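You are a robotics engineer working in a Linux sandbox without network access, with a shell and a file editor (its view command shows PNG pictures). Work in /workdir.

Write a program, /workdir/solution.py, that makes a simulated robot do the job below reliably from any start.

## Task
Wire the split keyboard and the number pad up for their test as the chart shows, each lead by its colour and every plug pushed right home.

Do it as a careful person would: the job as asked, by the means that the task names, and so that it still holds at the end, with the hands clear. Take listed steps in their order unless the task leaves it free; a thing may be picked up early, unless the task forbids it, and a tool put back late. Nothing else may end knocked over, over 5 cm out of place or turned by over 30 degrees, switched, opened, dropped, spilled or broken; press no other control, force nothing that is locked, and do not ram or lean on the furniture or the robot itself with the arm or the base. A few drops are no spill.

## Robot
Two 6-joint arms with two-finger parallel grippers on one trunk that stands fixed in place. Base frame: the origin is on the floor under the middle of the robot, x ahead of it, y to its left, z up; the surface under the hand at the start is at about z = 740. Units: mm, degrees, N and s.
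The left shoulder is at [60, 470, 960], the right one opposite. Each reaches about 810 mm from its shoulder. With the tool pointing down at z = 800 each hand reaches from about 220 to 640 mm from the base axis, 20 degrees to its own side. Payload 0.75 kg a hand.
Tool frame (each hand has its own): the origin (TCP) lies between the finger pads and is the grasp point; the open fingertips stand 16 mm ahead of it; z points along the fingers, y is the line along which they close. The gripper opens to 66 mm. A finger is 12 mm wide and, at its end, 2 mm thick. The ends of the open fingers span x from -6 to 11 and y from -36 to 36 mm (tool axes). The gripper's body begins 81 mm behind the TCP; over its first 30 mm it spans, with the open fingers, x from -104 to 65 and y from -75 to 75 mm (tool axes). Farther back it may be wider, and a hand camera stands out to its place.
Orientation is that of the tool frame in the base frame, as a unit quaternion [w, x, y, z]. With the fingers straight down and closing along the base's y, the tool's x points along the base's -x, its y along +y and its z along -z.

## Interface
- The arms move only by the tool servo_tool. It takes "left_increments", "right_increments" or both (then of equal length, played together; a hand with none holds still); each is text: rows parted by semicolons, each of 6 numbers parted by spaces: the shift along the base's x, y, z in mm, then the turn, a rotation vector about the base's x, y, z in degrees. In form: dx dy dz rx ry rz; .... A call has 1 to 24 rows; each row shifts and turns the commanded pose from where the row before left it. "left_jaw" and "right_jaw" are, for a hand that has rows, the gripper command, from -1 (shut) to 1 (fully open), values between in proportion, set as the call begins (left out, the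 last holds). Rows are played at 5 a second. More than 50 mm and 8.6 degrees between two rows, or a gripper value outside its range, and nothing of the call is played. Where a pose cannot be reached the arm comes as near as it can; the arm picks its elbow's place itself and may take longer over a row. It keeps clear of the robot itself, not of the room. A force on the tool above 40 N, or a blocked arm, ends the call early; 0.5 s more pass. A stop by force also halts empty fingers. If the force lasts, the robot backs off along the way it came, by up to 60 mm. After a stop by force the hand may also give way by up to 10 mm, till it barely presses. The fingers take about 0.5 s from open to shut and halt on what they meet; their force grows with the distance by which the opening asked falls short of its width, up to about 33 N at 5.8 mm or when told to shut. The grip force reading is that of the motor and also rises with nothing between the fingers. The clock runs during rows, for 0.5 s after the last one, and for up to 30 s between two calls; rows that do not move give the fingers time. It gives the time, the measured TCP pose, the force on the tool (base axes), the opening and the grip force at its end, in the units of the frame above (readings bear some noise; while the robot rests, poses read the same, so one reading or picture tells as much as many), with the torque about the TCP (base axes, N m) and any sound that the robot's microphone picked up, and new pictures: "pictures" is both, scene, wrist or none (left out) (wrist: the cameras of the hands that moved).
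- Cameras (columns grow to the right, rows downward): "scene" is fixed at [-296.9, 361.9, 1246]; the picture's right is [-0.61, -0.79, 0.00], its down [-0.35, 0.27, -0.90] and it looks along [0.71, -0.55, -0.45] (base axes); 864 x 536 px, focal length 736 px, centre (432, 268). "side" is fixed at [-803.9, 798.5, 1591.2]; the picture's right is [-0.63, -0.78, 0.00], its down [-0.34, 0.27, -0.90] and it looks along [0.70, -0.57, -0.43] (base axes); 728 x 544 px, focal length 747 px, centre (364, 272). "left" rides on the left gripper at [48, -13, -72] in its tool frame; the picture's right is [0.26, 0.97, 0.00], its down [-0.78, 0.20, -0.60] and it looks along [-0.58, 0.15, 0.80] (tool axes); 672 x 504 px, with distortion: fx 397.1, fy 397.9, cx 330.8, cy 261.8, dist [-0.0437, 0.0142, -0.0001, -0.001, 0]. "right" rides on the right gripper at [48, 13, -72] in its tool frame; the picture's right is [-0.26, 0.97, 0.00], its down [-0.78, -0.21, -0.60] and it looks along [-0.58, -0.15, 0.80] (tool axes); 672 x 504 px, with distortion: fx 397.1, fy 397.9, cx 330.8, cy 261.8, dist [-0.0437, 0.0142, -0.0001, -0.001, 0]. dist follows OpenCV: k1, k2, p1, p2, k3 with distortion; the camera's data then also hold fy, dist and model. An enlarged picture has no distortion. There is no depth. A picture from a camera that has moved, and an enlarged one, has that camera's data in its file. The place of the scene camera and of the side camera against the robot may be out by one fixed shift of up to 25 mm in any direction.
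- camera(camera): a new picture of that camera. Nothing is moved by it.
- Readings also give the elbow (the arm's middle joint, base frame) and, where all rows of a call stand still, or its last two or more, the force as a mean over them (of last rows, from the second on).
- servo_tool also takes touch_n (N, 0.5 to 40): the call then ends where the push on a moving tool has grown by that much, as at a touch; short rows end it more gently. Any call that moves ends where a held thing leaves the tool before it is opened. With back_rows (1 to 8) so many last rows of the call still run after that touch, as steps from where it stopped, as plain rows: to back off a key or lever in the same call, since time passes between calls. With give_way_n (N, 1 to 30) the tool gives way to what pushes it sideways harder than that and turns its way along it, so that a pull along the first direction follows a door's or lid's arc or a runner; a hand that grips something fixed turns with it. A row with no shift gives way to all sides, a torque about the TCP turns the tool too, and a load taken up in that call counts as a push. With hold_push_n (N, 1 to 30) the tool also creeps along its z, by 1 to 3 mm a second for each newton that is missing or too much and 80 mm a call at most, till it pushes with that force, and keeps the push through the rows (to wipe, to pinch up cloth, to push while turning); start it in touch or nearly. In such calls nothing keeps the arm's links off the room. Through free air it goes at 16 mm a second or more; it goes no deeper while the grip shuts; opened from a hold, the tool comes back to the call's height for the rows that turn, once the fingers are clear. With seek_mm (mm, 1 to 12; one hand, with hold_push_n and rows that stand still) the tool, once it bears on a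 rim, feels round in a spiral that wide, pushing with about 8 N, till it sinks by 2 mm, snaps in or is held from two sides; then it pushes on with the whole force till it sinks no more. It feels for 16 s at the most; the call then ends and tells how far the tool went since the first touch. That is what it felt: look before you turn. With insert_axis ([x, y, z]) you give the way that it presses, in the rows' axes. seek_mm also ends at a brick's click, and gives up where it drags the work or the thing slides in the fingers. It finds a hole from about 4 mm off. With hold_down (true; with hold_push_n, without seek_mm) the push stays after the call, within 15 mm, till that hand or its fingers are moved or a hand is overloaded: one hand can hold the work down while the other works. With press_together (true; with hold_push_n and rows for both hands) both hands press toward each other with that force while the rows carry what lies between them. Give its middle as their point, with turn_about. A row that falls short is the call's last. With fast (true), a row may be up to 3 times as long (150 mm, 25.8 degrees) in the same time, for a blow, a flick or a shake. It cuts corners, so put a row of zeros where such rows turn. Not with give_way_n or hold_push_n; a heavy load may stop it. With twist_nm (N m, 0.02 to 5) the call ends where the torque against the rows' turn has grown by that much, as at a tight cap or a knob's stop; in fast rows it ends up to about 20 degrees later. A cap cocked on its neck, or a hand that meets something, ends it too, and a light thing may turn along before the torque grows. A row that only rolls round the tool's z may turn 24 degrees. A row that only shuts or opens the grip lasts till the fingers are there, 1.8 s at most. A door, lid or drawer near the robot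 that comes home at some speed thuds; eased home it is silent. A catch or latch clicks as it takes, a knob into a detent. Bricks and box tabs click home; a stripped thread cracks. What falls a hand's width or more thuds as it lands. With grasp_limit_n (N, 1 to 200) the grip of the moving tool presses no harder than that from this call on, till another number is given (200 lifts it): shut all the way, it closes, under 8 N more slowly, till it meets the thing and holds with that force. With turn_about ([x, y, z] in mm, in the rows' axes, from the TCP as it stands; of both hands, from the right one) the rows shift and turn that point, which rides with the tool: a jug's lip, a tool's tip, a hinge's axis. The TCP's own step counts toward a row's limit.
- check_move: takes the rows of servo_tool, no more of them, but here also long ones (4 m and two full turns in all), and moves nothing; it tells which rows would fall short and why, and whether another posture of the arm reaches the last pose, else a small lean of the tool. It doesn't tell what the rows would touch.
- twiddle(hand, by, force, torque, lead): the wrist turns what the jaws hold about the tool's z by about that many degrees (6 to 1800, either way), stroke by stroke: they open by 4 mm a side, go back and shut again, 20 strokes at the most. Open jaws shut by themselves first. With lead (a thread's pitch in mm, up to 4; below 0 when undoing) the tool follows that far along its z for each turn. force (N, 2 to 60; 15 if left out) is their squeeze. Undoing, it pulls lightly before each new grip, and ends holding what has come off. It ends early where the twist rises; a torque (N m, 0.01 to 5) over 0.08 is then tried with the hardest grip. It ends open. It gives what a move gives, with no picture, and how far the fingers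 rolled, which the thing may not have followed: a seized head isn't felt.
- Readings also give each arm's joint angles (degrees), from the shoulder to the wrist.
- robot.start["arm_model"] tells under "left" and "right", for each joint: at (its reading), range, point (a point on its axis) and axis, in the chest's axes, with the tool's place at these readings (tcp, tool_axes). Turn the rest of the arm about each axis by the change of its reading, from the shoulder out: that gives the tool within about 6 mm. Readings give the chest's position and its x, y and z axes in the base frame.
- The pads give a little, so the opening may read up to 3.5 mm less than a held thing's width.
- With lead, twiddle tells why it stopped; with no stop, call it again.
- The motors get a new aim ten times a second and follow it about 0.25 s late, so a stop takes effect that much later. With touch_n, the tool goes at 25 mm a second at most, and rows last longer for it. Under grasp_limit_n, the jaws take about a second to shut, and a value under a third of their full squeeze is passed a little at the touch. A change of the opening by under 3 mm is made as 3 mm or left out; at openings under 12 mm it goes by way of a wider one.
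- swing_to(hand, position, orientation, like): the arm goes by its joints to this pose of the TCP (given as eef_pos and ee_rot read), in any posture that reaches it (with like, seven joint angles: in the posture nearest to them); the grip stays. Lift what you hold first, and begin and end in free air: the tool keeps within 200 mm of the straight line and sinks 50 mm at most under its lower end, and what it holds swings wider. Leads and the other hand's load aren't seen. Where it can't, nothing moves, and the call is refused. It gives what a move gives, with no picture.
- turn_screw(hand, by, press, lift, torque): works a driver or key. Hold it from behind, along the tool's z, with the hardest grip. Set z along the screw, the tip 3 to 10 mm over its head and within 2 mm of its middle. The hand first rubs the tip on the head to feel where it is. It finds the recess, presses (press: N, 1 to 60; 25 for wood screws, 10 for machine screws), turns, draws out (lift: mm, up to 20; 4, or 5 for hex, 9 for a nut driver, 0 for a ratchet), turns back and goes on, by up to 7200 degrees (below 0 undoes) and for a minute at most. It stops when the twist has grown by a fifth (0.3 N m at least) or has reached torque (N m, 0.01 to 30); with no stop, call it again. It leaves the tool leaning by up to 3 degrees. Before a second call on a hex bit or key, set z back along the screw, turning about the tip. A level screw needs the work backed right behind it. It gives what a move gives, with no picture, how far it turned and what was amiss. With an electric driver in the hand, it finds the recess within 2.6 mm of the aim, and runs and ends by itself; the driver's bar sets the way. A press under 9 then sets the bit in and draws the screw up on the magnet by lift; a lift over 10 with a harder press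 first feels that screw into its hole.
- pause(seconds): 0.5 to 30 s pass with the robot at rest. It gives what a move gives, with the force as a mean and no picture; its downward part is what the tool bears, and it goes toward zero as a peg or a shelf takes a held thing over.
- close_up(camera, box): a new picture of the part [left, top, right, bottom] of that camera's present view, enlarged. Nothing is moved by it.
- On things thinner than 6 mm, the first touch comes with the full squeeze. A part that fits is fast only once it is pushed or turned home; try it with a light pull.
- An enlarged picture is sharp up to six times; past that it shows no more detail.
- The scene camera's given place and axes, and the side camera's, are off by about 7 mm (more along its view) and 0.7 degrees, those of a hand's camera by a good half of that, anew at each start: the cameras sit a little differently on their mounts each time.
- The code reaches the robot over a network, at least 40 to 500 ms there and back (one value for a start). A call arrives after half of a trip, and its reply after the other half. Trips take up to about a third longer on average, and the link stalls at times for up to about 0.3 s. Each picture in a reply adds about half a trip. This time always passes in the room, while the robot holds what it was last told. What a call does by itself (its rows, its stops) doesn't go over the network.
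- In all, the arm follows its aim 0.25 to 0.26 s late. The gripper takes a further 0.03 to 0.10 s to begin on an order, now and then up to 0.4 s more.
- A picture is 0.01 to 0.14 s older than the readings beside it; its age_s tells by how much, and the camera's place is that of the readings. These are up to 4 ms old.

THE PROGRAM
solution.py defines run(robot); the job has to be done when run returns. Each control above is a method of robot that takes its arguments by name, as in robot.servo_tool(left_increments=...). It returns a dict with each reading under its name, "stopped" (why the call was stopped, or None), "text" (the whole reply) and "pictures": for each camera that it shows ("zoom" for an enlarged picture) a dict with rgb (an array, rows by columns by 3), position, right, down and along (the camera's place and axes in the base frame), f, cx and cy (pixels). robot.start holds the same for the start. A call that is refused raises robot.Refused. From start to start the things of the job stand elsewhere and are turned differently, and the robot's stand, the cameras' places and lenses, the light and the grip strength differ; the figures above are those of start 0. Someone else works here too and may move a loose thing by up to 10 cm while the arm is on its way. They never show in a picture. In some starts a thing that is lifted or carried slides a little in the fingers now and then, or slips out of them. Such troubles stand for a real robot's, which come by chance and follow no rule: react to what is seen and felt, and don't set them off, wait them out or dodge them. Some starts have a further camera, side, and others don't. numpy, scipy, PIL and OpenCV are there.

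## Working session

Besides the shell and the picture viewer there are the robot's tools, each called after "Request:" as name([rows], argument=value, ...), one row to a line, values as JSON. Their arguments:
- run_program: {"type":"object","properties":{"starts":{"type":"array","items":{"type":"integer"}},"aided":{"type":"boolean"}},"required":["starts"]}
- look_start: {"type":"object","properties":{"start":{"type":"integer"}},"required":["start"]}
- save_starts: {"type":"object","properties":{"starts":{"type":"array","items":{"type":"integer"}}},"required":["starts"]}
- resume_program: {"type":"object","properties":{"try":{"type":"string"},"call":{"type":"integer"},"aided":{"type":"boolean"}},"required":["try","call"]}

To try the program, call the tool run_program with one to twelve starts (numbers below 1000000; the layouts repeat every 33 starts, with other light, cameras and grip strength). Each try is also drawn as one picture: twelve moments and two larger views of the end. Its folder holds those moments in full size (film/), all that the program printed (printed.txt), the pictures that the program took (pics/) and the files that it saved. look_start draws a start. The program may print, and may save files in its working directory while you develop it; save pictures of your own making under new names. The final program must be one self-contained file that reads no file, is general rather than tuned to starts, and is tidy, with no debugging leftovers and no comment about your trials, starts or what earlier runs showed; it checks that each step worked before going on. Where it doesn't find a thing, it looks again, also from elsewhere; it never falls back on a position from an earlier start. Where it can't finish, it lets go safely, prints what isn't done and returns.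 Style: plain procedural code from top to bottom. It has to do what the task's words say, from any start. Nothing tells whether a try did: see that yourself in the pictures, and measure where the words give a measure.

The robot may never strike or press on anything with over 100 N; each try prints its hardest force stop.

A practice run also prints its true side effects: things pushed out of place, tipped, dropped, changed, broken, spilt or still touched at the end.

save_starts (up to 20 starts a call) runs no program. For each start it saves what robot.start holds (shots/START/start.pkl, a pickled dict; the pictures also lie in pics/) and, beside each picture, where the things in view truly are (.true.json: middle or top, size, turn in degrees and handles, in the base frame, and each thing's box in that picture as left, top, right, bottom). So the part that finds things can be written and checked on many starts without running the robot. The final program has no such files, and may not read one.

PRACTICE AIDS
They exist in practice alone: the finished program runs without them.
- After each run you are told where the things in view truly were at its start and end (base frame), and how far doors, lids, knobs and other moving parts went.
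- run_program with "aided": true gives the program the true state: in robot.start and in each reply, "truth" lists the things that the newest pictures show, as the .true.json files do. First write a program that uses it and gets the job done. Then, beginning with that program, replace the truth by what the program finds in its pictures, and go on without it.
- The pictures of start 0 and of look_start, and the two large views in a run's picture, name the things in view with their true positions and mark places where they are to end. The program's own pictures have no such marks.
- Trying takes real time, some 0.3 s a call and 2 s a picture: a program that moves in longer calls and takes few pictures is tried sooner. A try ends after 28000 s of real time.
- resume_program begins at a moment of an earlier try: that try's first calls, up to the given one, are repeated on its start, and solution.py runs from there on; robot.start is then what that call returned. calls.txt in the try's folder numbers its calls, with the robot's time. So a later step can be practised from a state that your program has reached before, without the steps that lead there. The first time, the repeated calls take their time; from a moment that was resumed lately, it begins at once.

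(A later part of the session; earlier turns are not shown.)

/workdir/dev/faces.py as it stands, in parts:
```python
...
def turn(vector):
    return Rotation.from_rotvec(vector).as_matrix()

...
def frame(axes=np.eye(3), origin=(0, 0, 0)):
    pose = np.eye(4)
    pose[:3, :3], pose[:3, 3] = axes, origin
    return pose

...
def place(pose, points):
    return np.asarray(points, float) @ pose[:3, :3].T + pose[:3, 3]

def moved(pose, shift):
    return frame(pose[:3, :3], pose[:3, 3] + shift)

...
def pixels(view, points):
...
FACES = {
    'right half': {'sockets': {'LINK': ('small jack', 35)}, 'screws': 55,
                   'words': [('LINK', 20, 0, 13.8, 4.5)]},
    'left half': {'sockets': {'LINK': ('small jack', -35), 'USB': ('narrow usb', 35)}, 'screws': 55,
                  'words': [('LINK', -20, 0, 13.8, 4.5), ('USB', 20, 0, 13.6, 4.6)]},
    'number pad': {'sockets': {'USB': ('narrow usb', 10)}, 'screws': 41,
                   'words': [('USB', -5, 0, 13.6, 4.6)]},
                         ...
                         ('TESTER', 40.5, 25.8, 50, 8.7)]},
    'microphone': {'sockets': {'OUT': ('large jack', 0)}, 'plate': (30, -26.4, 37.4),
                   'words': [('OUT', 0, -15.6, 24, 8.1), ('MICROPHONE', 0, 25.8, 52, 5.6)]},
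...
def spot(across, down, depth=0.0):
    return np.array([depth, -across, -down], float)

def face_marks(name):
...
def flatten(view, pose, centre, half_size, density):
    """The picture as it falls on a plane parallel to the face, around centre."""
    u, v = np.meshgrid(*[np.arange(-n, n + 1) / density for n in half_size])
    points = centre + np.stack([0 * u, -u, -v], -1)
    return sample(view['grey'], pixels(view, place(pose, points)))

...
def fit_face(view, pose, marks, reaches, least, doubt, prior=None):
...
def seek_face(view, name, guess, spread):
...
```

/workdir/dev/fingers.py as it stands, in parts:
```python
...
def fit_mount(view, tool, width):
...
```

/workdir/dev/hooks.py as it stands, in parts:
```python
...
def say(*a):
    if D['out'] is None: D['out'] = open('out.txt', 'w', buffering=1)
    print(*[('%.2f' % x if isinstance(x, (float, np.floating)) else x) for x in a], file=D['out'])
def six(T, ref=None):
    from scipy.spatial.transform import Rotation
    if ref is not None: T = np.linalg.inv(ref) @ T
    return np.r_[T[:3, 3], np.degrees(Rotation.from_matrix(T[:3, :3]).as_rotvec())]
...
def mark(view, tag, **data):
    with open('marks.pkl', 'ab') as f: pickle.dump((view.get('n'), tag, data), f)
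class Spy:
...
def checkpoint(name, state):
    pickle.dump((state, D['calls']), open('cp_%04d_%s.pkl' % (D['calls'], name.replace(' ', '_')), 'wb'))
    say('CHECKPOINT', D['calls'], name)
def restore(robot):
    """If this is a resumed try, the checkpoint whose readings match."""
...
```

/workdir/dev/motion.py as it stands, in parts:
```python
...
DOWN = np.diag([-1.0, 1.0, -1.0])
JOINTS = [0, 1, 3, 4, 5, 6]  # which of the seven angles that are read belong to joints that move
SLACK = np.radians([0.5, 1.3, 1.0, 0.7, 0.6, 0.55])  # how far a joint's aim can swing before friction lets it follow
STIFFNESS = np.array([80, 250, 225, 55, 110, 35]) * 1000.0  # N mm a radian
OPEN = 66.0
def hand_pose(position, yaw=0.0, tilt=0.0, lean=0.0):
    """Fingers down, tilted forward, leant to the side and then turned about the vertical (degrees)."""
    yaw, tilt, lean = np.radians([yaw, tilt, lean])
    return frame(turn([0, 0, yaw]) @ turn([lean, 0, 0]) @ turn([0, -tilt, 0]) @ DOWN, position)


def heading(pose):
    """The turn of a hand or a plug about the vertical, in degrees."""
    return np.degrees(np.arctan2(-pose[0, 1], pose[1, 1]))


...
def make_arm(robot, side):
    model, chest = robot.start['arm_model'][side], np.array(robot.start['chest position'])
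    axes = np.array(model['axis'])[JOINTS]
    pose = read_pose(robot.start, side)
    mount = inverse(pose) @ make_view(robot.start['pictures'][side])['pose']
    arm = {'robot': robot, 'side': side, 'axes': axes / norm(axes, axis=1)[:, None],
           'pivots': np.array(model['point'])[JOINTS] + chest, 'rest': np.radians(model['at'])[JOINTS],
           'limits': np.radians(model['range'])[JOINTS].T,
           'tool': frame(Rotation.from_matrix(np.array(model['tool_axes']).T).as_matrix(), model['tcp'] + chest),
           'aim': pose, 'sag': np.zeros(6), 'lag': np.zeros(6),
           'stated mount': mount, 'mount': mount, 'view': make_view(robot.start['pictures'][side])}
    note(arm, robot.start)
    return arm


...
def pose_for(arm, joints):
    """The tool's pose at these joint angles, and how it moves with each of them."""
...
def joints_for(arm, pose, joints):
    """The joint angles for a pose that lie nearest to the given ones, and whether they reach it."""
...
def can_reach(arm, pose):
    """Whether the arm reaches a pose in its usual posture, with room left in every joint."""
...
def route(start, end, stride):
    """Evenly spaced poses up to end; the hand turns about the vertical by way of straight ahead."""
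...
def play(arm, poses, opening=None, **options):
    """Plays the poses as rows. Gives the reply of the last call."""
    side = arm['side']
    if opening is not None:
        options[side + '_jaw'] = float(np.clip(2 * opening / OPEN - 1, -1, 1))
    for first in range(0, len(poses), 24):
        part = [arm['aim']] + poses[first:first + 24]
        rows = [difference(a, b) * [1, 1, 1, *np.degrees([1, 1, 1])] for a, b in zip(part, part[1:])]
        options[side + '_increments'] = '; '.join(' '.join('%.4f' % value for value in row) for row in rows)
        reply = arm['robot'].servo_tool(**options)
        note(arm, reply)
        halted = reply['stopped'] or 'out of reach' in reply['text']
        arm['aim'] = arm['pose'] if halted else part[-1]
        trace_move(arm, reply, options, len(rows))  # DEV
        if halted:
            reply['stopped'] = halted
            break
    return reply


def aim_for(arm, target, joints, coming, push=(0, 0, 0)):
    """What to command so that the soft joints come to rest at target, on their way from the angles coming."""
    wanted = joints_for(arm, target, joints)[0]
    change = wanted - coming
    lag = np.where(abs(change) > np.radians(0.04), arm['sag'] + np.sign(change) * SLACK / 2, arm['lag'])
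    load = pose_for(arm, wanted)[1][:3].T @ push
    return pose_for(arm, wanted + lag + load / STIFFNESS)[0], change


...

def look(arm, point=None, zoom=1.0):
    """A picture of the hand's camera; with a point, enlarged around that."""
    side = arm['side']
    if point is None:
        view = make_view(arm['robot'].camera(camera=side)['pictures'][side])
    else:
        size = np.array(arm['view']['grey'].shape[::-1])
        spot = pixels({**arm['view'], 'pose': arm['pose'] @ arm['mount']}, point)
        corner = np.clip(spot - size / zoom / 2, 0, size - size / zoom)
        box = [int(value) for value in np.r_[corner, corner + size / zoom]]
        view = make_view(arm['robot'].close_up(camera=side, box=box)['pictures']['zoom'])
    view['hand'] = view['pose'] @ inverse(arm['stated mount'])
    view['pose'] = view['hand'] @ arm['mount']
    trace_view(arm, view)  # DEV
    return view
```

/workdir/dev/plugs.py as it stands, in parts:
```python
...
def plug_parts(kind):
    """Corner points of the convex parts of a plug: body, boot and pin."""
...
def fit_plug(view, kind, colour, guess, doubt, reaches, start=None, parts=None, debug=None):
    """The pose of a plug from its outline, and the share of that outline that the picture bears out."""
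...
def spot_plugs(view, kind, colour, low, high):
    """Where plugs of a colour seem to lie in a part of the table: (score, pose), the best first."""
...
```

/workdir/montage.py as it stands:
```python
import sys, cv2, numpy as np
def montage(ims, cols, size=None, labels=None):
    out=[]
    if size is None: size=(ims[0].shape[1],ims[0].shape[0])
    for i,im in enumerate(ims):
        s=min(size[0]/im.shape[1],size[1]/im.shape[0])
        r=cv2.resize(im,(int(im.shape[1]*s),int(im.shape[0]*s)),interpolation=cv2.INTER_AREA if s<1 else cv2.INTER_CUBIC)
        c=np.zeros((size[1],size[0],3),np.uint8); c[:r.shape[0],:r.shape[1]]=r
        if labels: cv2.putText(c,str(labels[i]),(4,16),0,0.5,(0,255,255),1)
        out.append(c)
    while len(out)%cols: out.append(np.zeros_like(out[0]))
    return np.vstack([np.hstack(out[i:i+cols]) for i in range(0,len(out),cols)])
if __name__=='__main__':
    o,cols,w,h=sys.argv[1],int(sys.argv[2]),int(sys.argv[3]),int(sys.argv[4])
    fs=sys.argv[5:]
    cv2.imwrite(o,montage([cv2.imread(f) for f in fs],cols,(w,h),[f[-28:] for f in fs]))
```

```bash
cd /workdir
python3 - <<'E'
s=open('dev/motion.py').read()
s=s.replace("SLACK = np.radians([0.5, 1.3, 1.0, 0.7, 0.6, 0.55])","SLACK = np.radians([0.6, 1.3, 0.85, 0.55, 0.3, 0.3])")
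a=s.index("def aim_for"); b=s.index("def look(")
s=s[:a]+'''def aim_for(arm, joints, change, push=(0, 0, 0)):
    """What to command so that the soft joints, coming by this change, rest at these angles and give this push."""
    load = pose_for(arm, joints)[1][:3].T @ push
    way = np.clip(change / np.radians(0.08), -1, 1)
    return pose_for(arm, joints + arm['sag'] + way * SLACK / 2 + load / STIFFNESS)[0]


def go(arm, *targets, opening=None, stride=45, push=(0, 0, 0), free=True):
    """Moves through the targets; in free air it learns from how the joints lag. Gives the reply."""
    poses, before, joints, start = [], arm['joints'], arm['joints'], arm['pose']
    for target in targets:
        for pose in route(start, target, 100):
            coming, joints = joints, joints_for(arm, pose, joints)[0]
        change, start = joints - coming, target
        poses += route(poses[-1] if poses else arm['aim'], aim_for(arm, joints, change, push), stride)
    reply = play(arm, poses + poses[-1:], opening)
    if free and not reply['stopped']:
        lag = joints_for(arm, arm['aim'], arm['joints'])[0] - arm['joints']
        way = np.where(abs(change) > np.radians(0.3), change, arm['joints'] - before)
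        followed = (abs(arm['joints'] - before) > np.radians(0.12)) & (abs(way) > np.radians(0.12))
        sag = np.where(followed, lag - np.sign(way) * SLACK / 2, np.clip(arm['sag'], lag - SLACK / 2, lag + SLACK / 2))
        arm['sag'] += (sag - arm['sag']) * np.interp(np.degrees(abs(joints - before).max()), (3, 20), (0.5, 1))
    return reply


def settle(arm, target, within, tries=3, point=(0, 0, 0), **options):
    """Goes to the target and corrects till a point of the tool lies within so many millimetres along each axis."""
    for _ in range(tries):
        go(arm, target, **options)
        if (abs(place(arm['pose'], point) - place(target, point)) < within).all():
            break


'''+s[b:]
s=s.replace("'sag': np.zeros(6), 'lag': np.zeros(6),","'sag': np.zeros(6),")
s=s.replace("""        arm['aim'] = arm['pose'] if halted else part[-1]
""","""        arm['aim'] = arm['pose'] if halted else part[-1]
        arm['snaps'] += 'snap' in reply['text']
""").replace("'sag': np.zeros(6),","'sag': np.zeros(6), 'snaps': 0,")
open('dev/motion.py','w').write(s)
E
cat > dev/job.py <<'E'
from motion import *  # DEV

# ---------------------------------------------------------------- seeing past the fingers

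PINCH = np.array([2.75, 0, 11.5])  # where the axis of a held plug passes between the fingertips, in the tool frame


def calibrate(arm, views):
    """Finds where the camera truly sits on the hand, from the fingertips in the mean of some pictures."""
    mean = {**views[0], 'soft': np.mean([view['soft'] for view in views], 0), 'pose': arm['stated mount']}
    arm['mount'], quality = fit_mount(mean, np.eye(4), arm['width'])
    say('mount', arm['side'], six(arm['mount'], arm['stated mount']), quality)  # DEV


def finger_outlines(view, width):
    """The outlines of the two fingers in a picture of the hand's camera."""
    corners = np.array([(-2.1, 0, 15.7), (7.6, 0, 16), (-2.1, 2.1, 15.7), (7.6, 2.1, 16), (-9, 1.9, -4), (11.9, 10.2, -4),
                        (-19.5, 4.8, -34), (16, 3.4, -24), (16.2, 18.3, -24), (-28, 7, -58), (20, 7, -50), (22, 36, -58)])
    corners[:, 1] += width / 2
    return [cv2.convexHull(pixels(view, place(view['hand'], corners * [1, side, 1])).astype(np.float32)) for side in (-1, 1)]


def cover(view, outlines, margin):
    """A mask of what these outlines hide, widened by a margin (in millimetres at the fingertips)."""
    mask = np.zeros(view['grey'].shape, np.uint8)
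    for outline in outlines:
        cv2.fillConvexPoly(mask, np.int32(np.round(outline)), 1)
    size = 2 * int(margin * view['focal'][0] / 95) + 1
    return cv2.dilate(mask, np.ones((size, size)))


def face_patches(view, name, face, width):
    """Small pieces of the picture of a face, to know it again by when the fingers hide most of it."""
    clear = {**view, 'grey': 1 - cover(view, finger_outlines(view, width), 1).astype(np.float32)}
    patches = []
    for whole in face_marks(name):
        half = np.array(whole['look'].shape[::-1]) // 2 - int(FINE * ('hole' in whole['kind']))
        pieces = max(1, round(half[0] / (3.5 * FINE))) if whole['kind'].isupper() else 1
        for piece in range(pieces):
            centre = whole['centre'] + spot((2 * piece + 1 - pieces) * half[0] / pieces / FINE, 0)
            size = (half[0] // pieces, half[1])
            seen = flatten(view, face, centre, size, FINE)
            if flatten(clear, face, centre, size, FINE).min() > 0.9 and seen.std() > 2:
                patches.append({**whole, 'centre': centre, 'look': seen})
    return patches


def see_held(view, arm, plug):
    """Fits the plug in the fingers anew. Tells how well the picture bears the fit out."""
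    held = plug['held']
    square = frame(turn([0, np.arctan2(held[2, 0], -held[0, 0]), 0]) @ DOWN, held[:3, 3] * (1, 0, 1))
    view = {**view, 'hidden': cover(view, finger_outlines(view, arm['width']), 0.8)}
    doubt = np.r_[3, 0.6, 2, np.radians([2, 5, 1.5])]
    pose, quality = fit_plug(view, plug['kind'], plug['colour'], view['hand'] @ square, doubt, (3, 2, 1.5, 1, 0.6, 0.4))
    mark(view, 'plug', kind=plug['kind'], colour=plug['colour'], pose=pose, quality=quality, hidden=True)  # DEV
    plug['held'] = inverse(view['hand']) @ pose
    say('held', six(plug['held'], frame(DOWN)) * [-1, 1, -1, 1, 1, 1], quality)  # DEV
    return quality


def see_face(view, arm, plug, socket, reaches, doubt):
    """Fits the face anew to those of its patches that neither the fingers nor the plug hide. Tells how many were found."""
    outlines = [cv2.convexHull(pixels(view, place(view['hand'] @ plug['held'], part)).astype(np.float32))
                for part in plug_parts(plug['kind'])]
    clear = {**view, 'grey': 1 - cover(view, outlines + finger_outlines(view, arm['width']), 0.3).astype(np.float32)}
    shown = [patch for patch in socket['patches']
             if flatten(clear, socket['face'], patch['centre'], np.array(patch['look'].shape[::-1]) // 2, FINE).mean() > 0.9]
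    socket['face'], found = fit_face(view, socket['face'], shown, reaches, 0.7, np.r_[[doubt] * 3, np.radians([0.5] * 3)])
    mark(view, 'face', name=None, pose=socket['face'], found=[(m['kind'], miss, s) for m, miss, s in found], centres=[m['centre'] for m, _, _ in found], shown=[m['centre'] for m in shown])  # DEV
    say('face', six(socket['face']), len(shown), len(found), sum(norm(miss) < 0.5 for _, miss, _ in found), sorted({m['kind'] for m, _, _ in found}))  # DEV
    return sum(norm(miss) < 0.5 for _, miss, _ in found)


# ---------------------------------------------------------------- the devices

ROW = {'right half': (-8, 458, -1), 'left half': (0, 315, -1), 'number pad': (-8, 184, -1),
       'tester': (0, 0, 0), 'microphone': (0, -163, 0), 'supply': (0, -270, 1)}  # the faces, roughly, from the tester's
SOCKET_HEIGHT = 779.0
PARK = {'left': (280, 330, 1000), 'right': (280, -470, 1000)}
TRAVEL = 835.0  # a height of the hand at which it clears the leads and the plugs that are in


def take_arm(job, side):
    """Gives the arm of this side, with the other one out of its way."""
    other = job['arms']['right' if side == 'left' else 'left']
    if norm(other['pose'][:3, 3] - PARK[other['side']]) > 30:
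        fly(other, hand_pose(PARK[other['side']]))
    return job['arms'][side]


def fly(arm, target, opening=None):
    """Takes the empty hand to a pose in free air, over all that lies between."""
    ends = [arm['pose'], target]
    level = min(max(900.0, arm['pose'][2, 3]), max(900.0, target[2, 3]))
    near = norm(ends[0][:2, 3] - target[:2, 3]) < 120 and abs(heading(ends[0]) - heading(target)) < 30
    over = [moved(pose, (0, 0, level - pose[2, 3])) for pose in ends if pose[2, 3] < level - 5 and not near]
    return go(arm, *over, target, opening=opening)


def mouth_of(socket):
    return socket['face'] @ frame(origin=spot(FACES[socket['device']]['sockets'][socket['label']][1], 0))


def serving(job, point):
    """The arm and the least tilt of its hand with which a point on a face can be worked on."""
    for tilt in (20, 25, 30, 35):
        for side in ('left', 'right') if point[1] > -40 else ('right', 'left'):
            if all(can_reach(job['arms'][side], hand_pose(point + shift, 0, tilt)) for shift in ((5, 0, 10), (-60, 0, 70))):
                return side, tilt
    return 'left' if point[1] > 0 else 'right', 35


def find_tester(job):
    arm = take_arm(job, 'right')
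    for x, y in itertools.product((280, 350, 220), (-260, -330, -190)):
        fly(arm, hand_pose((x, y, 920), 0, 10), OPEN)
        face, quality, _ = seek_face(look(arm), 'tester', frame(origin=(x + 200, y, SOCKET_HEIGHT)), (110, 70, 40))
        say('tester', six(face), quality)  # DEV
        if quality > 0.4:
            return face[:3, 3]
    return None


def find_face(job, arm, device, across, tilt):
    """Looks at a device from near by, with the hand before a point of its face. Gives the view and the face's pose, or None."""
    guess = frame(origin=job['places'][device])
    for shift, spread in (((-62, 0, 72), (35, 35, 25)), ((-120, 0, 110), (90, 110, 40)), ((-90, 40, 90), (60, 60, 30))):
        for _ in range(2):
            fly(arm, hand_pose(place(guess, spot(across, 0)) + shift, 0, tilt), OPEN)
            view = look(arm)
            face, quality, found = seek_face(view, device, guess, spread)
            say('survey', device, six(face), quality, len(found))  # DEV
            mark(view, 'face', name=device, pose=face, found=[(m['kind'], miss, s) for m, miss, s in found])  # DEV
            if quality < 0.4:
                break
            job['places'][device] = face[:3, 3]
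            if spread[0] < 50 and norm(face[:3, 3] - guess[:3, 3]) < 20:
                return view, face
            guess, shift, spread = frame(origin=face[:3, 3]), (-62, 0, 72), (20, 20, 20)
    return None, None


def push_to_rail(job, device):
    """Slides a keyboard back against the rail of its tray, which is to take the push on its plugs."""
    side, tilt = serving(job, job['places'][device])
    arm, tilt = take_arm(job, side), max(tilt, 25)
    _, face = find_face(job, arm, device, 0, tilt)
    if face is None:
        return False
    hand = hand_pose((0, 0, 0), 0, tilt)
    hand[:3, 3] = face[:3, 3] + (0, 0, 2) - place(hand, (-2.1, 0, 15.7))
    settle(arm, moved(hand, (-14, 0, 0)), 1.5, 2, opening=44)
    for way in range(0, 170, 8):
        stopped = go(arm, moved(hand, (way, 0, 0)), stride=6, free=False)['stopped']
        if stopped or arm['pose'][0, 3] < hand[0, 3] + way - 5:
            break
    slid = arm['pose'][0, 3] - hand[0, 3]
    say('pushed', device, slid)  # DEV
    job['places'][device] = face[:3, 3] + (slid, 0, 0)
    go(arm, moved(hand, (slid - 12, 0, 0)), moved(hand, (slid - 50, 0, 80)))
    return True


def survey(job, device, label):
    """Looks at a socket with the empty hand that is to serve it. Gives what is known of it, or None."""
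    kind, across = FACES[device]['sockets'][label]
    side, tilt = serving(job, job['places'][device] + spot(across, 0))
    arm = take_arm(job, side)
    view, face = find_face(job, arm, device, across, tilt)
    if face is None:
        return None
    return {'device': device, 'label': label, 'kind': kind, 'side': side, 'tilt': tilt, 'face': face,
            'patches': face_patches(view, device, face, arm['width'])}


# ---------------------------------------------------------------- plugs on the table

HOLD = 17.0  # how far behind its shoulder a plug is held
MIDDLE = np.array([-BODY / 2, 0, 0])
ON_TABLE = np.r_[10, 10, 10, np.radians([4, 4, 10])]  # the doubt in a first guess of a plug's pose


def grasp_pose(plug, tilt, turned=0):
    """The hand's pose for taking a plug off the table, with its fingertips just down on it."""
    hand = hand_pose((0, 0, 0), heading(plug['pose']) + turned, tilt)
    pinch = place(plug['pose'], (-HOLD, 0, 0))
    hand[:3, 3] = pinch - place(hand, PINCH)
    hand[2, 3] += pinch[2] - PLUGS[plug['kind']][0][2] / 2 - place(hand, [(-2.1, 0, 15.7), (7.6, 0, 16)])[:, 2].min()
    return hand


def backed(hand, back, up):
    return moved(hand, turn([0, 0, np.radians(heading(hand))]) @ (-back, 0, up))


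def row_line(job, y):
    """How far ahead the devices' faces stand at this place along the row."""
    places = np.array(sorted(job['places'].values(), key=lambda point: point[1]))
    return np.interp(y, places[:, 1], places[:, 0])


def is_cramped(job, plug):
    """Whether a plug lies so near the devices that the open fingers don't fit around it."""
    pinch = place(plug['pose'], (-HOLD, 0, 0))
    return row_line(job, pinch[1]) - pinch[0] < 20 + 45 * abs(plug['pose'][1, 0]) + 45 * max(0, -plug['pose'][0, 0])


def can_take(arm, hand):
    return all(can_reach(arm, pose) for pose in (hand, backed(hand, 15, 30), backed(hand, 0, 75)))


def see_plug(view, colour, kinds, near, radius):
    """The plug of this colour that lies within a radius of a point, or None."""
    best = {'quality': 0.5}
    for _, guess in spot_plugs(view, kinds[0], colour, np.int32(near[:2] - radius - 60), np.int32(near[:2] + radius + 60))[:3]:
        if norm(place(guess, MIDDLE)[:2] - near[:2]) > radius:
            continue
        for kind, flip in itertools.product(set(kinds), (np.eye(4), frame(turn([0, 0, np.pi]), 2 * MIDDLE))):
            pose, quality = fit_plug(view, kind, colour, guess @ flip, ON_TABLE, (3, 2, 1.5, 1, 0.6, 0.4))
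            say('   candidate', kind, six(pose), quality)  # DEV
            if quality > best['quality'] and pose[2, 3] < TABLE + 24:
                best = {'colour': colour, 'kind': kind, 'pose': pose, 'quality': quality}
    if 'pose' in best: mark(view, 'plug', **best)  # DEV
    return best if 'pose' in best else None


def look_near(arm, colour, kinds, near, yaw):
    """Looks from a hand's height at a place where a plug was seen from afar. Gives the plug, or None."""
    poses = [backed(hand_pose(near, turned, tilt), back, 125) for turned in (yaw, yaw / 2, 0, 45, -45, 90, -90) for tilt, back in ((10, 50), (20, 80))]
    fly(arm, next((pose for pose in poses if can_reach(arm, pose)), poses[0]), OPEN)
    plug = see_plug(look(arm), colour, kinds, near, 60)
    if plug is None:
        return None
    middle = place(plug['pose'], MIDDLE)
    return see_plug(look(arm, middle, 2.2), colour, kinds, middle, 12)


def find_plug(job, colour, sockets, taken):
    """Searches the table for a free plug of a lead, first near the socket that is next. Gives the plug, or None."""
    kinds, wanted = [socket['kind'] for socket in sockets], mouth_of(sockets[0])[:3, 3]
    front = job['places']['tester'][0]
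    stands = sorted(itertools.product((front - 200, front - 280), (230, 70, -110, -290, -470, -600)),
                    key=lambda stand: abs(stand[1] - wanted[1]) + 2 * (front - stand[0]))
    for x, y in stands:
        arm = take_arm(job, 'left' if y > 0 else 'right')
        fly(arm, hand_pose((max(x, 230), y, 1000), 0, min(0, x - 230) / 6), OPEN)
        view = look(arm)
        spots = [pose for score, pose in spot_plugs(view, kinds[0], colour, np.int32([150, y - 260]), np.int32([front + 40, y + 260])) if score > 0.66]
        say('overview', x, y, [six(pose)[[0, 1, 5]] for pose in spots])  # DEV
        mark(view, 'points', points=[pose[:3, 3] for pose in spots])  # DEV
        if len(sockets) == 2:
            spots.sort(key=lambda pose: pose[1, 0] * (mouth_of(sockets[1])[1, 3] - wanted[1]))
        for pose in spots:
            middle = place(pose, MIDDLE)
            if any(abs(heading(pose)) < 25 and norm(middle[:2] - mouth_of(socket)[:2, 3]) < 45 for socket in taken):
                continue
            arm = take_arm(job, 'left' if middle[1] > 0 else 'right')
            plug = look_near(arm, colour, kinds, middle, np.clip(heading(pose), -90, 90))
            if plug:
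                return plug
    return None


def look_close(arm, plug, hand):
    """Looks at a plug from just over it and fits its pose anew. Tells whether it lies there."""
    fly(arm, hand, 45)
    view = look(arm, place(plug['pose'], MIDDLE), 1.8)
    seen = see_plug(view, plug['colour'], [plug['kind']], place(plug['pose'], MIDDLE), 35)
    plug.update(seen or {})
    return seen is not None


def rake(job, plug):
    """Draws a plug out from before the devices, with the shut fingertips set down behind its boot."""
    side, tilt = serving(job, place(plug['pose'], (-BODY - 6, 0, 0)) + (0, 0, 20))
    arm = take_arm(job, side)
    hand = hand_pose((0, 0, 0), 0, max(tilt, 25))
    tip = place(hand, (7.6, 0, 16))
    if not look_close(arm, plug, moved(hand, place(plug['pose'], MIDDLE) - tip + (-35, 0, 60))):
        return
    hand = moved(hand, place(plug['pose'], (-BODY - 6, 0, 0)) - tip + (7, 0, -PLUGS[plug['kind']][0][2] / 2))
    settle(arm, moved(hand, (-14, 0, 18)), 1.5, 2, opening=0)
    go(arm, moved(hand, (0, 0, 16)), stride=6, free=False)
    hand[0, 3] = min(hand[0, 3], arm['pose'][0, 3] + 1)
    go(arm, hand, stride=6, free=False)
    hand[2, 3] = arm['pose'][2, 3] + 0.5
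    way = 85 - (row_line(job, hand[1, 3]) - place(hand, (7.6, 0, 16))[0]) + 10
    go(arm, moved(hand, (-way, 0, 0)), stride=10, free=False)
    go(arm, moved(hand, (-way + 4, 0, 15)), moved(hand, (-way, 0, 90)))


def pick_up(arm, plug, tilt, turned=0):
    """Takes a plug off the table and lifts it. Tells whether it is in the fingers."""
    width = PLUGS[plug['kind']][0][1]
    if not look_close(arm, plug, backed(grasp_pose(plug, tilt, turned), 15, 32)):
        return False
    hand = grasp_pose(plug, tilt, turned)
    settle(arm, moved(hand, (0, 0, 16)), 1.5, 2, opening=width + 13)
    go(arm, moved(hand, (0, 0, -1)), stride=6, free=False)
    say('down', six(arm['pose'], hand))  # DEV
    go(arm, moved(arm['pose'], (0, 0, 0.7)), free=False)
    say('eased', six(arm['pose'], hand))  # DEV
    play(arm, [arm['aim']] * 4, 0)
    plug['held'] = inverse(arm['pose']) @ plug['pose']
    say('gripped', arm['width'], six(plug['held'], frame(DOWN)) * [-1, 1, -1, 1, 1, 1])  # DEV
    if not width - 3.5 < arm['width'] < width + 1:
        let_go(arm, plug)
        return False
    go(arm, moved(hand, (0, 0, 65)), stride=20)
    return holds(arm, plug)


def holds(arm, plug):
    return arm['width'] > PLUGS[plug['kind']][0][1] - 3.5


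def let_go(arm, plug):
    """Opens the fingers just enough and takes them away upward."""
    hand = arm['pose']
    go(arm, hand, free=False)
    play(arm, [arm['aim']] * 2, PLUGS[plug['kind']][0][1] + 12)
    go(arm, backed(hand, 2, 20), backed(hand, 20, 75), stride=20)


def put_down(arm, plug, pose):
    """Lays the plug on the table, turned and placed as the pose is."""
    flat = frame(turn([0, 0, np.radians(heading(pose))]), (*pose[:2, 3], TABLE + PLUGS[plug['kind']][0][2] / 2))
    hand = flat @ inverse(plug['held'])
    go(arm, moved(arm['pose'], (0, 0, max(0, TRAVEL - 15 - arm['pose'][2, 3]))), moved(hand, (0, 0, 55)), moved(hand, (0, 0, 14)), stride=25)
    for depth in (6, 1, -4, -9):
        if go(arm, moved(hand, (0, 0, depth)), stride=6, free=False)['stopped'] or arm['pose'][2, 3] > hand[2, 3] + depth + 2:
            break
    go(arm, moved(arm['pose'], (0, 0, 1.5)), free=False)
    let_go(arm, plug)


def bring_in_reach(job, plug, socket):
    """Lays a plug where the hand that serves its socket can take it."""
    pose, server = plug['pose'], job['arms'][socket['side']]
    places = [frame(turn([0, 0, np.radians(np.clip(heading(pose), -yaw, yaw))]), (x, y, pose[2, 3]))
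              for x in np.arange(job['places']['tester'][0] - 90, 240, -30) for y in pose[1, 3] + np.arange(-180, 181, 30) for yaw in (90, 45)]
    places.sort(key=lambda new: norm(new[:3, 3] - pose[:3, 3]))
    ways = [(side, tilt, turned) for turned in (0, 180) for tilt in (20, 10, 0) for side in ('left', 'right')
            if can_take(job['arms'][side], grasp_pose(plug, tilt, turned))]
    for new in places:
        there = {**plug, 'pose': new}
        toward = np.sign(server['pivots'][0, 1] - new[1, 3])
        if all(can_take(server, moved(grasp_pose(there, socket['tilt']), shift)) for shift in ((0, 0, 0), (30, -30 * toward, 0))):
            for side, tilt, turned in ways:
                if can_take(job['arms'][side], grasp_pose(there, tilt, turned)):
                    say('relocate', side, tilt, turned, six(new))  # DEV
                    arm = take_arm(job, side)
                    if pick_up(arm, plug, tilt, turned):
                        put_down(arm, plug, new)
                    return


# ---------------------------------------------------------------- plugging in

def pin_tip(plug):
    return plug['held'] @ frame(origin=(PLUGS[plug['kind']][1][0], 0, 0))


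def hand_for(plug, mouth, tip):
    """The hand's pose that holds the plug in line with a socket, its tip at this point of the mouth's frame."""
    hand = mouth @ frame(origin=tip) @ inverse(pin_tip(plug))
    return hand


def tip_in(arm, plug, mouth):
    return (inverse(mouth) @ arm['pose'] @ pin_tip(plug))[:3, 3]


def push_home(arm, plug, mouth):
    """Pushes the plug in, harder and harder, straight along its axis. Tells whether it snapped home."""
    length, snaps = PLUGS[plug['kind']][1][0], arm['snaps']
    force = 0
    while force < 30:
        tip = tip_in(arm, plug, mouth)
        ahead = min(tip[0] + 5, length + 1) if force < 8 else tip[0] + 1.5
        stopped = go(arm, hand_for(plug, mouth, (ahead, 0, 0)), push=force * mouth[:3, 0], stride=4, free=False)['stopped']
        now = tip_in(arm, plug, mouth)
        say('push', force, now, arm['snaps'] - snaps)  # DEV
        if now[0] - tip[0] < 2.5 or now[0] > length - 2:
            force += 7
        if stopped or not holds(arm, plug) or (force > 15 and now[0] < 2 and arm['snaps'] == snaps):
            break
    return arm['snaps'] > snaps


def insert(arm, plug, socket):
    """Brings the held plug to its socket and pushes it home. Tells whether it is in."""
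    if see_held(look(arm, place(arm['pose'], PINCH), 2), arm, plug) < 0.4:
        return False
    hand = hand_for(plug, mouth_of(socket), (-25, 0, 0))
    start = arm['pose']
    out = hand[0, 3] - 40
    go(arm, moved(start, (min(0, out - start[0, 3]), 0, TRAVEL - 10 - start[2, 3])), moved(hand, (-40, 0, TRAVEL - 10 - hand[2, 3])),
       moved(hand, (-10, 0, 15)), stride=25)
    go(arm, hand)
    if not holds(arm, plug):
        return False
    see_held(look(arm, place(arm['pose'], PINCH - (10, 0, 0)), 2), arm, plug)
    see_face(look(arm), arm, plug, socket, (6, 3, 1.5, 1), 5)
    nearer = 1.0
    for attempt in range(8):
        go(arm, hand_for(plug, mouth_of(socket), (-11 - nearer, 0, 0)), stride=10)
        if not holds(arm, plug):
            return False
        see_face(look(arm), arm, plug, socket, (2, 1), 2)
        view = look(arm, place(arm['pose'], PINCH - (10, 0, 0)), 2)
        see_held(view, arm, plug)
        see_face(view, arm, plug, socket, (1.5, 1), 0.5)
        mouth = mouth_of(socket)
        ray = -place(inverse(mouth), (hand_for(plug, mouth, (0, 0, 0)) @ arm['mount'])[:3, 3])
        ray /= ray[0]
        mouth = mouth @ frame(origin=-nearer * ray)
        settle(arm, hand_for(plug, mouth, -3 * ray), (1.5, 0.6, 0.7), 4, pin_tip(plug)[:3, 3], stride=6)
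        say('ready', tip_in(arm, plug, mouth) + 3 * ray)  # DEV
        go(arm, hand_for(plug, mouth, (0, 0, 0)), hand_for(plug, mouth, (3, 0, 0)), stride=3, free=False)
        tip = tip_in(arm, plug, mouth)
        say('STROKE', plug['kind'], attempt, nearer, tip)  # DEV
        v = look(arm, place(arm['pose'], PINCH - (10, 0, 0)), 2); p2, s2 = dict(plug), dict(socket); see_held(v, arm, p2); see_face(v, arm, p2, s2, (1.5, 1), 0.5); say('SEEN', tip_in(arm, p2, mouth_of(s2)))  # DEV
        if tip[0] > 1.0 and push_home(arm, plug, mouth):
            say('HOME', plug['colour'], socket['device'], socket['label'], attempt)  # DEV
            v = look(arm, place(arm['pose'], PINCH - (10, 0, 0)), 2); p2, s2 = dict(plug), dict(socket); see_held(v, arm, p2); see_face(v, arm, p2, s2, (3, 1.5, 1), 2); say('SEEN HOME', tip_in(arm, p2, mouth_of(s2)) - (PLUGS[plug['kind']][1][0], 0, 0))  # DEV
            return True
        nearer -= np.clip(tip[0], -3, 2)
        go(arm, hand_for(plug, mouth, tip - (4, 0, 0)), stride=6, free=False)
    return False


# ---------------------------------------------------------------- the job

CHART = {'yellow': [('tester', 'PAD'), ('number pad', 'USB')],
         'blue': [('tester', 'KEYS'), ('left half', 'USB')],
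         'red': [('right half', 'LINK'), ('left half', 'LINK')],
         'white': [('tester', 'MIC'), ('microphone', 'OUT')],
         'black': [('tester', 'POWER'), ('supply', 'OUT')]}


def wire(job, colour):
    """Plugs both ends of a lead in. Gives the sockets that are still empty."""
    sockets = [survey(job, *end) for end in CHART[colour]]
    free, taken = [socket for socket in sockets if socket], []
    for _ in range(10):
        if not free:
            break
        plug = find_plug(job, colour, free, taken)
        if plug is None:
            break
        fitting = [socket for socket in free if socket['kind'] == plug['kind']]
        socket = max(fitting, key=lambda socket: mouth_of(socket)[1, 3] * plug['pose'][1, 0])
        say('PLUG', colour, plug['kind'], six(plug['pose']), plug['quality'], socket['device'], socket['side'], socket['tilt'], 'row', row_line(job, plug['pose'][1, 3]))  # DEV
        if is_cramped(job, plug):
            say('RAKE')  # DEV
            rake(job, plug)
        elif not can_take(job['arms'][socket['side']], grasp_pose(plug, socket['tilt'])):
            bring_in_reach(job, plug, socket)
        else:
            arm = take_arm(job, socket['side'])
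            if not pick_up(arm, plug, socket['tilt']):
                continue
            if insert(arm, plug, socket):
                let_go(arm, plug)
                free = [other for other in free if other is not socket]
                taken.append(socket)
            elif holds(arm, plug):
                put_down(arm, plug, moved(mouth_of(socket), (-110, 0, 0)))
    return [end for end in CHART[colour] if end not in [(socket['device'], socket['label']) for socket in taken]]


def run(robot):
    robot = Spy(robot)  # DEV
    job = restore(robot)  # DEV
    if job is None:  # DEV
        job = {'arms': {side: make_arm(robot, side) for side in PARK}, 'done': []}
        for side, sign in (('left', 1), ('right', -1)):
            arm, views = job['arms'][side], []
            for y in (100, 200, 300):
                fly(arm, hand_pose((280, sign * y + 50 * sign - 50, 980), 0, -15), OPEN)
                views.append(look(arm))
            calibrate(arm, views)
        tester = find_tester(job)
        job['places'] = {device: tester + shift for device, shift in ROW.items()}
        find_face(job, job['arms']['right'], 'tester', 0, 20)
        job['places'] = {device: job['places']['tester'] + shift for device, shift in ROW.items()}
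        for device in ('number pad', 'left half', 'right half'):
            push_to_rail(job, device)
    for colour in CHART:
        if colour in job['done']: continue  # DEV
        checkpoint(colour, job)  # DEV
        for device, label in wire(job, colour):
            print('Not done: the %s lead is not in the %s socket of the %s.' % (colour, label, device))
        job['done'].append(colour)  # DEV
    for side, arm in job['arms'].items():
        fly(arm, hand_pose(PARK[side]), OPEN)
E
python3 -c "
import sys; sys.path.insert(0,'/workdir/dev'); import job"
```

```text
(no output)
```

Request:
run_program(starts=[19,26,0])

```text
start 19: the program ran to its end; ended at 1738 s after 1557 calls; force stops 3, the hardest at 40 N; side effects: none; picture: runs/013_start19/film.png
truly, at the start (base frame, mm): red test lead middle [439.0, 130.0, 743.0]; red small jack plug middle [441.0, 284.0, 745.0], turned -1.0 degrees; red small jack plug middle [438.0, -24.0, 745.0], turned 180.0 degrees; blue test lead middle [292.0, 52.0, 742.0]; blue narrow usb plug middle [280.0, 292.0, 744.0], turned 3.0 degrees; blue wide usb plug middle [303.0, -189.0, 745.0], turned -177.0 degrees; yellow test lead middle [375.0, 132.0, 743.0]; yellow narrow usb plug middle [387.0, 297.0, 744.0], turned -4.0 degrees; yellow wide usb plug middle [362.0, -34.0, 745.0], turned 176.0 degrees; white test lead middle [438.0, -275.0, 743.0]; white large jack plug middle [441.0, -108.0, 747.0], turned -1.0 degrees; white large jack plug middle [438.0, -442.0, 747.0], turned 180.0 degrees; black test lead middle [303.0, -387.0, 743.0]; black power plug middle [349.0, -217.0, 746.0], turned -15.0 degrees; black power plug middle [257.0, -558.0, 746.0], turned 165.0 degrees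; left keyboard half middle [522.0, 75.0, 786.0], turned 90.0 degrees
truly, at the end (base frame, mm): red test lead middle [374.0, 136.0, 771.0]; red small jack plug middle [458.0, 180.0, 780.0], turned 94.0 degrees; red small jack plug middle [459.0, 110.0, 780.0], turned 90.0 degrees; blue test lead middle [376.0, -30.0, 768.0]; blue narrow usb plug middle [454.0, 43.0, 780.0], turned -100.0 degrees; blue wide usb plug middle [455.0, -206.0, 780.0], turned -92.0 degrees; yellow test lead middle [372.0, -114.0, 760.0]; yellow narrow usb plug middle [455.0, -58.0, 780.0], turned -90.0 degrees; yellow wide usb plug middle [455.0, -157.0, 780.0], turned -91.0 degrees; white test lead middle [375.0, -302.0, 755.0]; white large jack plug middle [382.0, -143.0, 748.0], turned -17.0 degrees; white large jack plug middle [466.0, -397.0, 780.0], turned -90.0 degrees; black test lead middle [250.0, -473.0, 745.0]; black power plug middle [354.0, -501.0, 746.0], turned -120.0 degrees; black power plug middle [246.0, -594.0, 746.0], turned -179.0 degrees; right keyboard half middle [520.0, 218.0, 786.0], turned 93.0 degrees
Not done: the white lead is not in the MIC socket of the tester.
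Not done: the black lead is not in the POWER socket of the tester.
Not done: the black lead is not in the OUT socket of the supply.

start 26: the program ran to its end; ended at 2313 s after 1926 calls; force stops 4, the hardest at 42 N; side effects: none; picture: runs/013_start26/film.png
truly, at the start (base frame, mm): red test lead middle [383.0, 111.0, 743.0]; red small jack plug middle [422.0, 260.0, 745.0], turned -15.0 degrees; red small jack plug middle [345.0, -38.0, 745.0], turned 166.0 degrees; blue test lead middle [324.0, -86.0, 742.0]; blue narrow usb plug middle [381.0, 147.0, 744.0], turned -22.0 degrees; blue wide usb plug middle [288.0, -325.0, 745.0], turned 172.0 degrees; yellow test lead middle [330.0, 64.0, 743.0]; yellow narrow usb plug middle [355.0, 227.0, 744.0], turned -12.0 degrees; yellow wide usb plug middle [304.0, -100.0, 745.0], turned 171.0 degrees; white test lead middle [393.0, -307.0, 743.0]; white large jack plug middle [376.0, -140.0, 747.0], turned 6.0 degrees; white large jack plug middle [413.0, -472.0, 747.0], turned -174.0 degrees; black test lead middle [387.0, -415.0, 744.0]; black power plug middle [426.0, -242.0, 746.0], turned -13.0 degrees; black power plug middle [347.0, -587.0, 746.0], turned 167.0 degrees; left keyboard half middle [522.0, 75.0, 786.0], turned 90.0 degrees
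truly, at the end (base frame, mm): red test lead middle [369.0, 99.0, 757.0]; red small jack plug middle [459.0, 195.0, 780.0], turned -90.0 degrees; red small jack plug middle [345.0, -48.0, 746.0], turned 171.0 degrees; blue test lead middle [360.0, -110.0, 752.0]; blue narrow usb plug middle [455.0, 41.0, 779.0], turned -89.0 degrees; blue wide usb plug middle [455.0, -206.0, 780.0], turned -89.0 degrees; yellow test lead middle [292.0, -58.0, 743.0]; yellow narrow usb plug middle [330.0, 93.0, 744.0], turned -18.0 degrees; yellow wide usb plug middle [357.0, -169.0, 745.0], turned -104.0 degrees; white test lead middle [412.0, -298.0, 761.0]; white large jack plug middle [466.0, -254.0, 780.0], turned -90.0 degrees; white large jack plug middle [466.0, -397.0, 780.0], turned 89.0 degrees; black test lead middle [344.0, -379.0, 746.0]; black power plug middle [451.0, -251.0, 746.0], turned 139.0 degrees; black power plug middle [359.0, -500.0, 746.0], turned 74.0 degrees; right keyboard half middle [523.0, 230.0, 786.0], turned 90.0 degrees
Not done: the yellow lead is not in the PAD socket of the tester.
Not done: the yellow lead is not in the USB socket of the number pad.
Not done: the red lead is not in the LINK socket of the left half.
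Not done: the black lead is not in the POWER socket of the tester.
Not done: the black lead is not in the OUT socket of the supply.

start 0: the program ran to its end; ended at 2717 s after 2448 calls; force stops 19, the hardest at 46 N; side effects: none; picture: runs/013_start0/film.png
truly, at the start (base frame, mm): red test lead middle [428.0, 57.0, 743.0]; red small jack plug middle [404.0, 209.0, 745.0], turned 9.0 degrees; red small jack plug middle [453.0, -95.0, 745.0], turned -171.0 degrees; blue test lead middle [278.0, -84.0, 742.0]; blue narrow usb plug middle [271.0, 155.0, 744.0], turned 7.0 degrees; yellow test lead middle [315.0, 58.0, 743.0]; yellow narrow usb plug middle [278.0, 219.0, 744.0], turned 15.0 degrees; yellow wide usb plug middle [351.0, -105.0, 745.0], turned -167.0 degrees; white test lead middle [411.0, -300.0, 743.0]; white large jack plug middle [416.0, -133.0, 747.0], turned -2.0 degrees; white large jack plug middle [407.0, -467.0, 747.0], turned 178.0 degrees; black test lead middle [295.0, -406.0, 743.0]; black power plug middle [298.0, -230.0, 746.0], turned -1.0 degrees; black power plug middle [294.0, -583.0, 746.0], turned 179.0 degrees; left keyboard half middle [522.0, 25.0, 786.0], turned 90.0 degrees; number pad middle [517.0, -106.0, 786.0], turned 88.0 degrees
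truly, at the end (base frame, mm): red test lead middle [366.0, 89.0, 769.0]; red small jack plug middle [441.0, 133.0, 778.0], turned 96.0 degrees; red small jack plug middle [459.0, 60.0, 780.0], turned 91.0 degrees; blue test lead middle [295.0, -147.0, 751.0]; blue narrow usb plug middle [346.0, -8.0, 744.0], turned -90.0 degrees; blue wide usb plug middle [455.0, -256.0, 780.0], turned -90.0 degrees; yellow test lead middle [328.0, -193.0, 754.0]; yellow narrow usb plug middle [352.0, -119.0, 744.0], turned -83.0 degrees; yellow wide usb plug middle [455.0, -208.0, 780.0], turned -89.0 degrees; white test lead middle [370.0, -357.0, 753.0]; white large jack plug middle [385.0, -202.0, 748.0], turned -28.0 degrees; white large jack plug middle [466.0, -447.0, 780.0], turned -90.0 degrees; black test lead middle [306.0, -497.0, 743.0]; black power plug middle [284.0, -327.0, 746.0], turned -3.0 degrees; black power plug middle [403.0, -630.0, 746.0], turned -118.0 degrees; right keyboard half middle [505.0, 168.0, 785.0], turned 90.0 degrees
Not done: the yellow lead is not in the USB socket of the number pad.
Not done: the blue lead is not in the USB socket of the left half.
Not done: the white lead is not in the MIC socket of the tester.
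Not done: the black lead is not in the POWER socket of the tester.
Not done: the black lead is not in the OUT socket of the supply.
```

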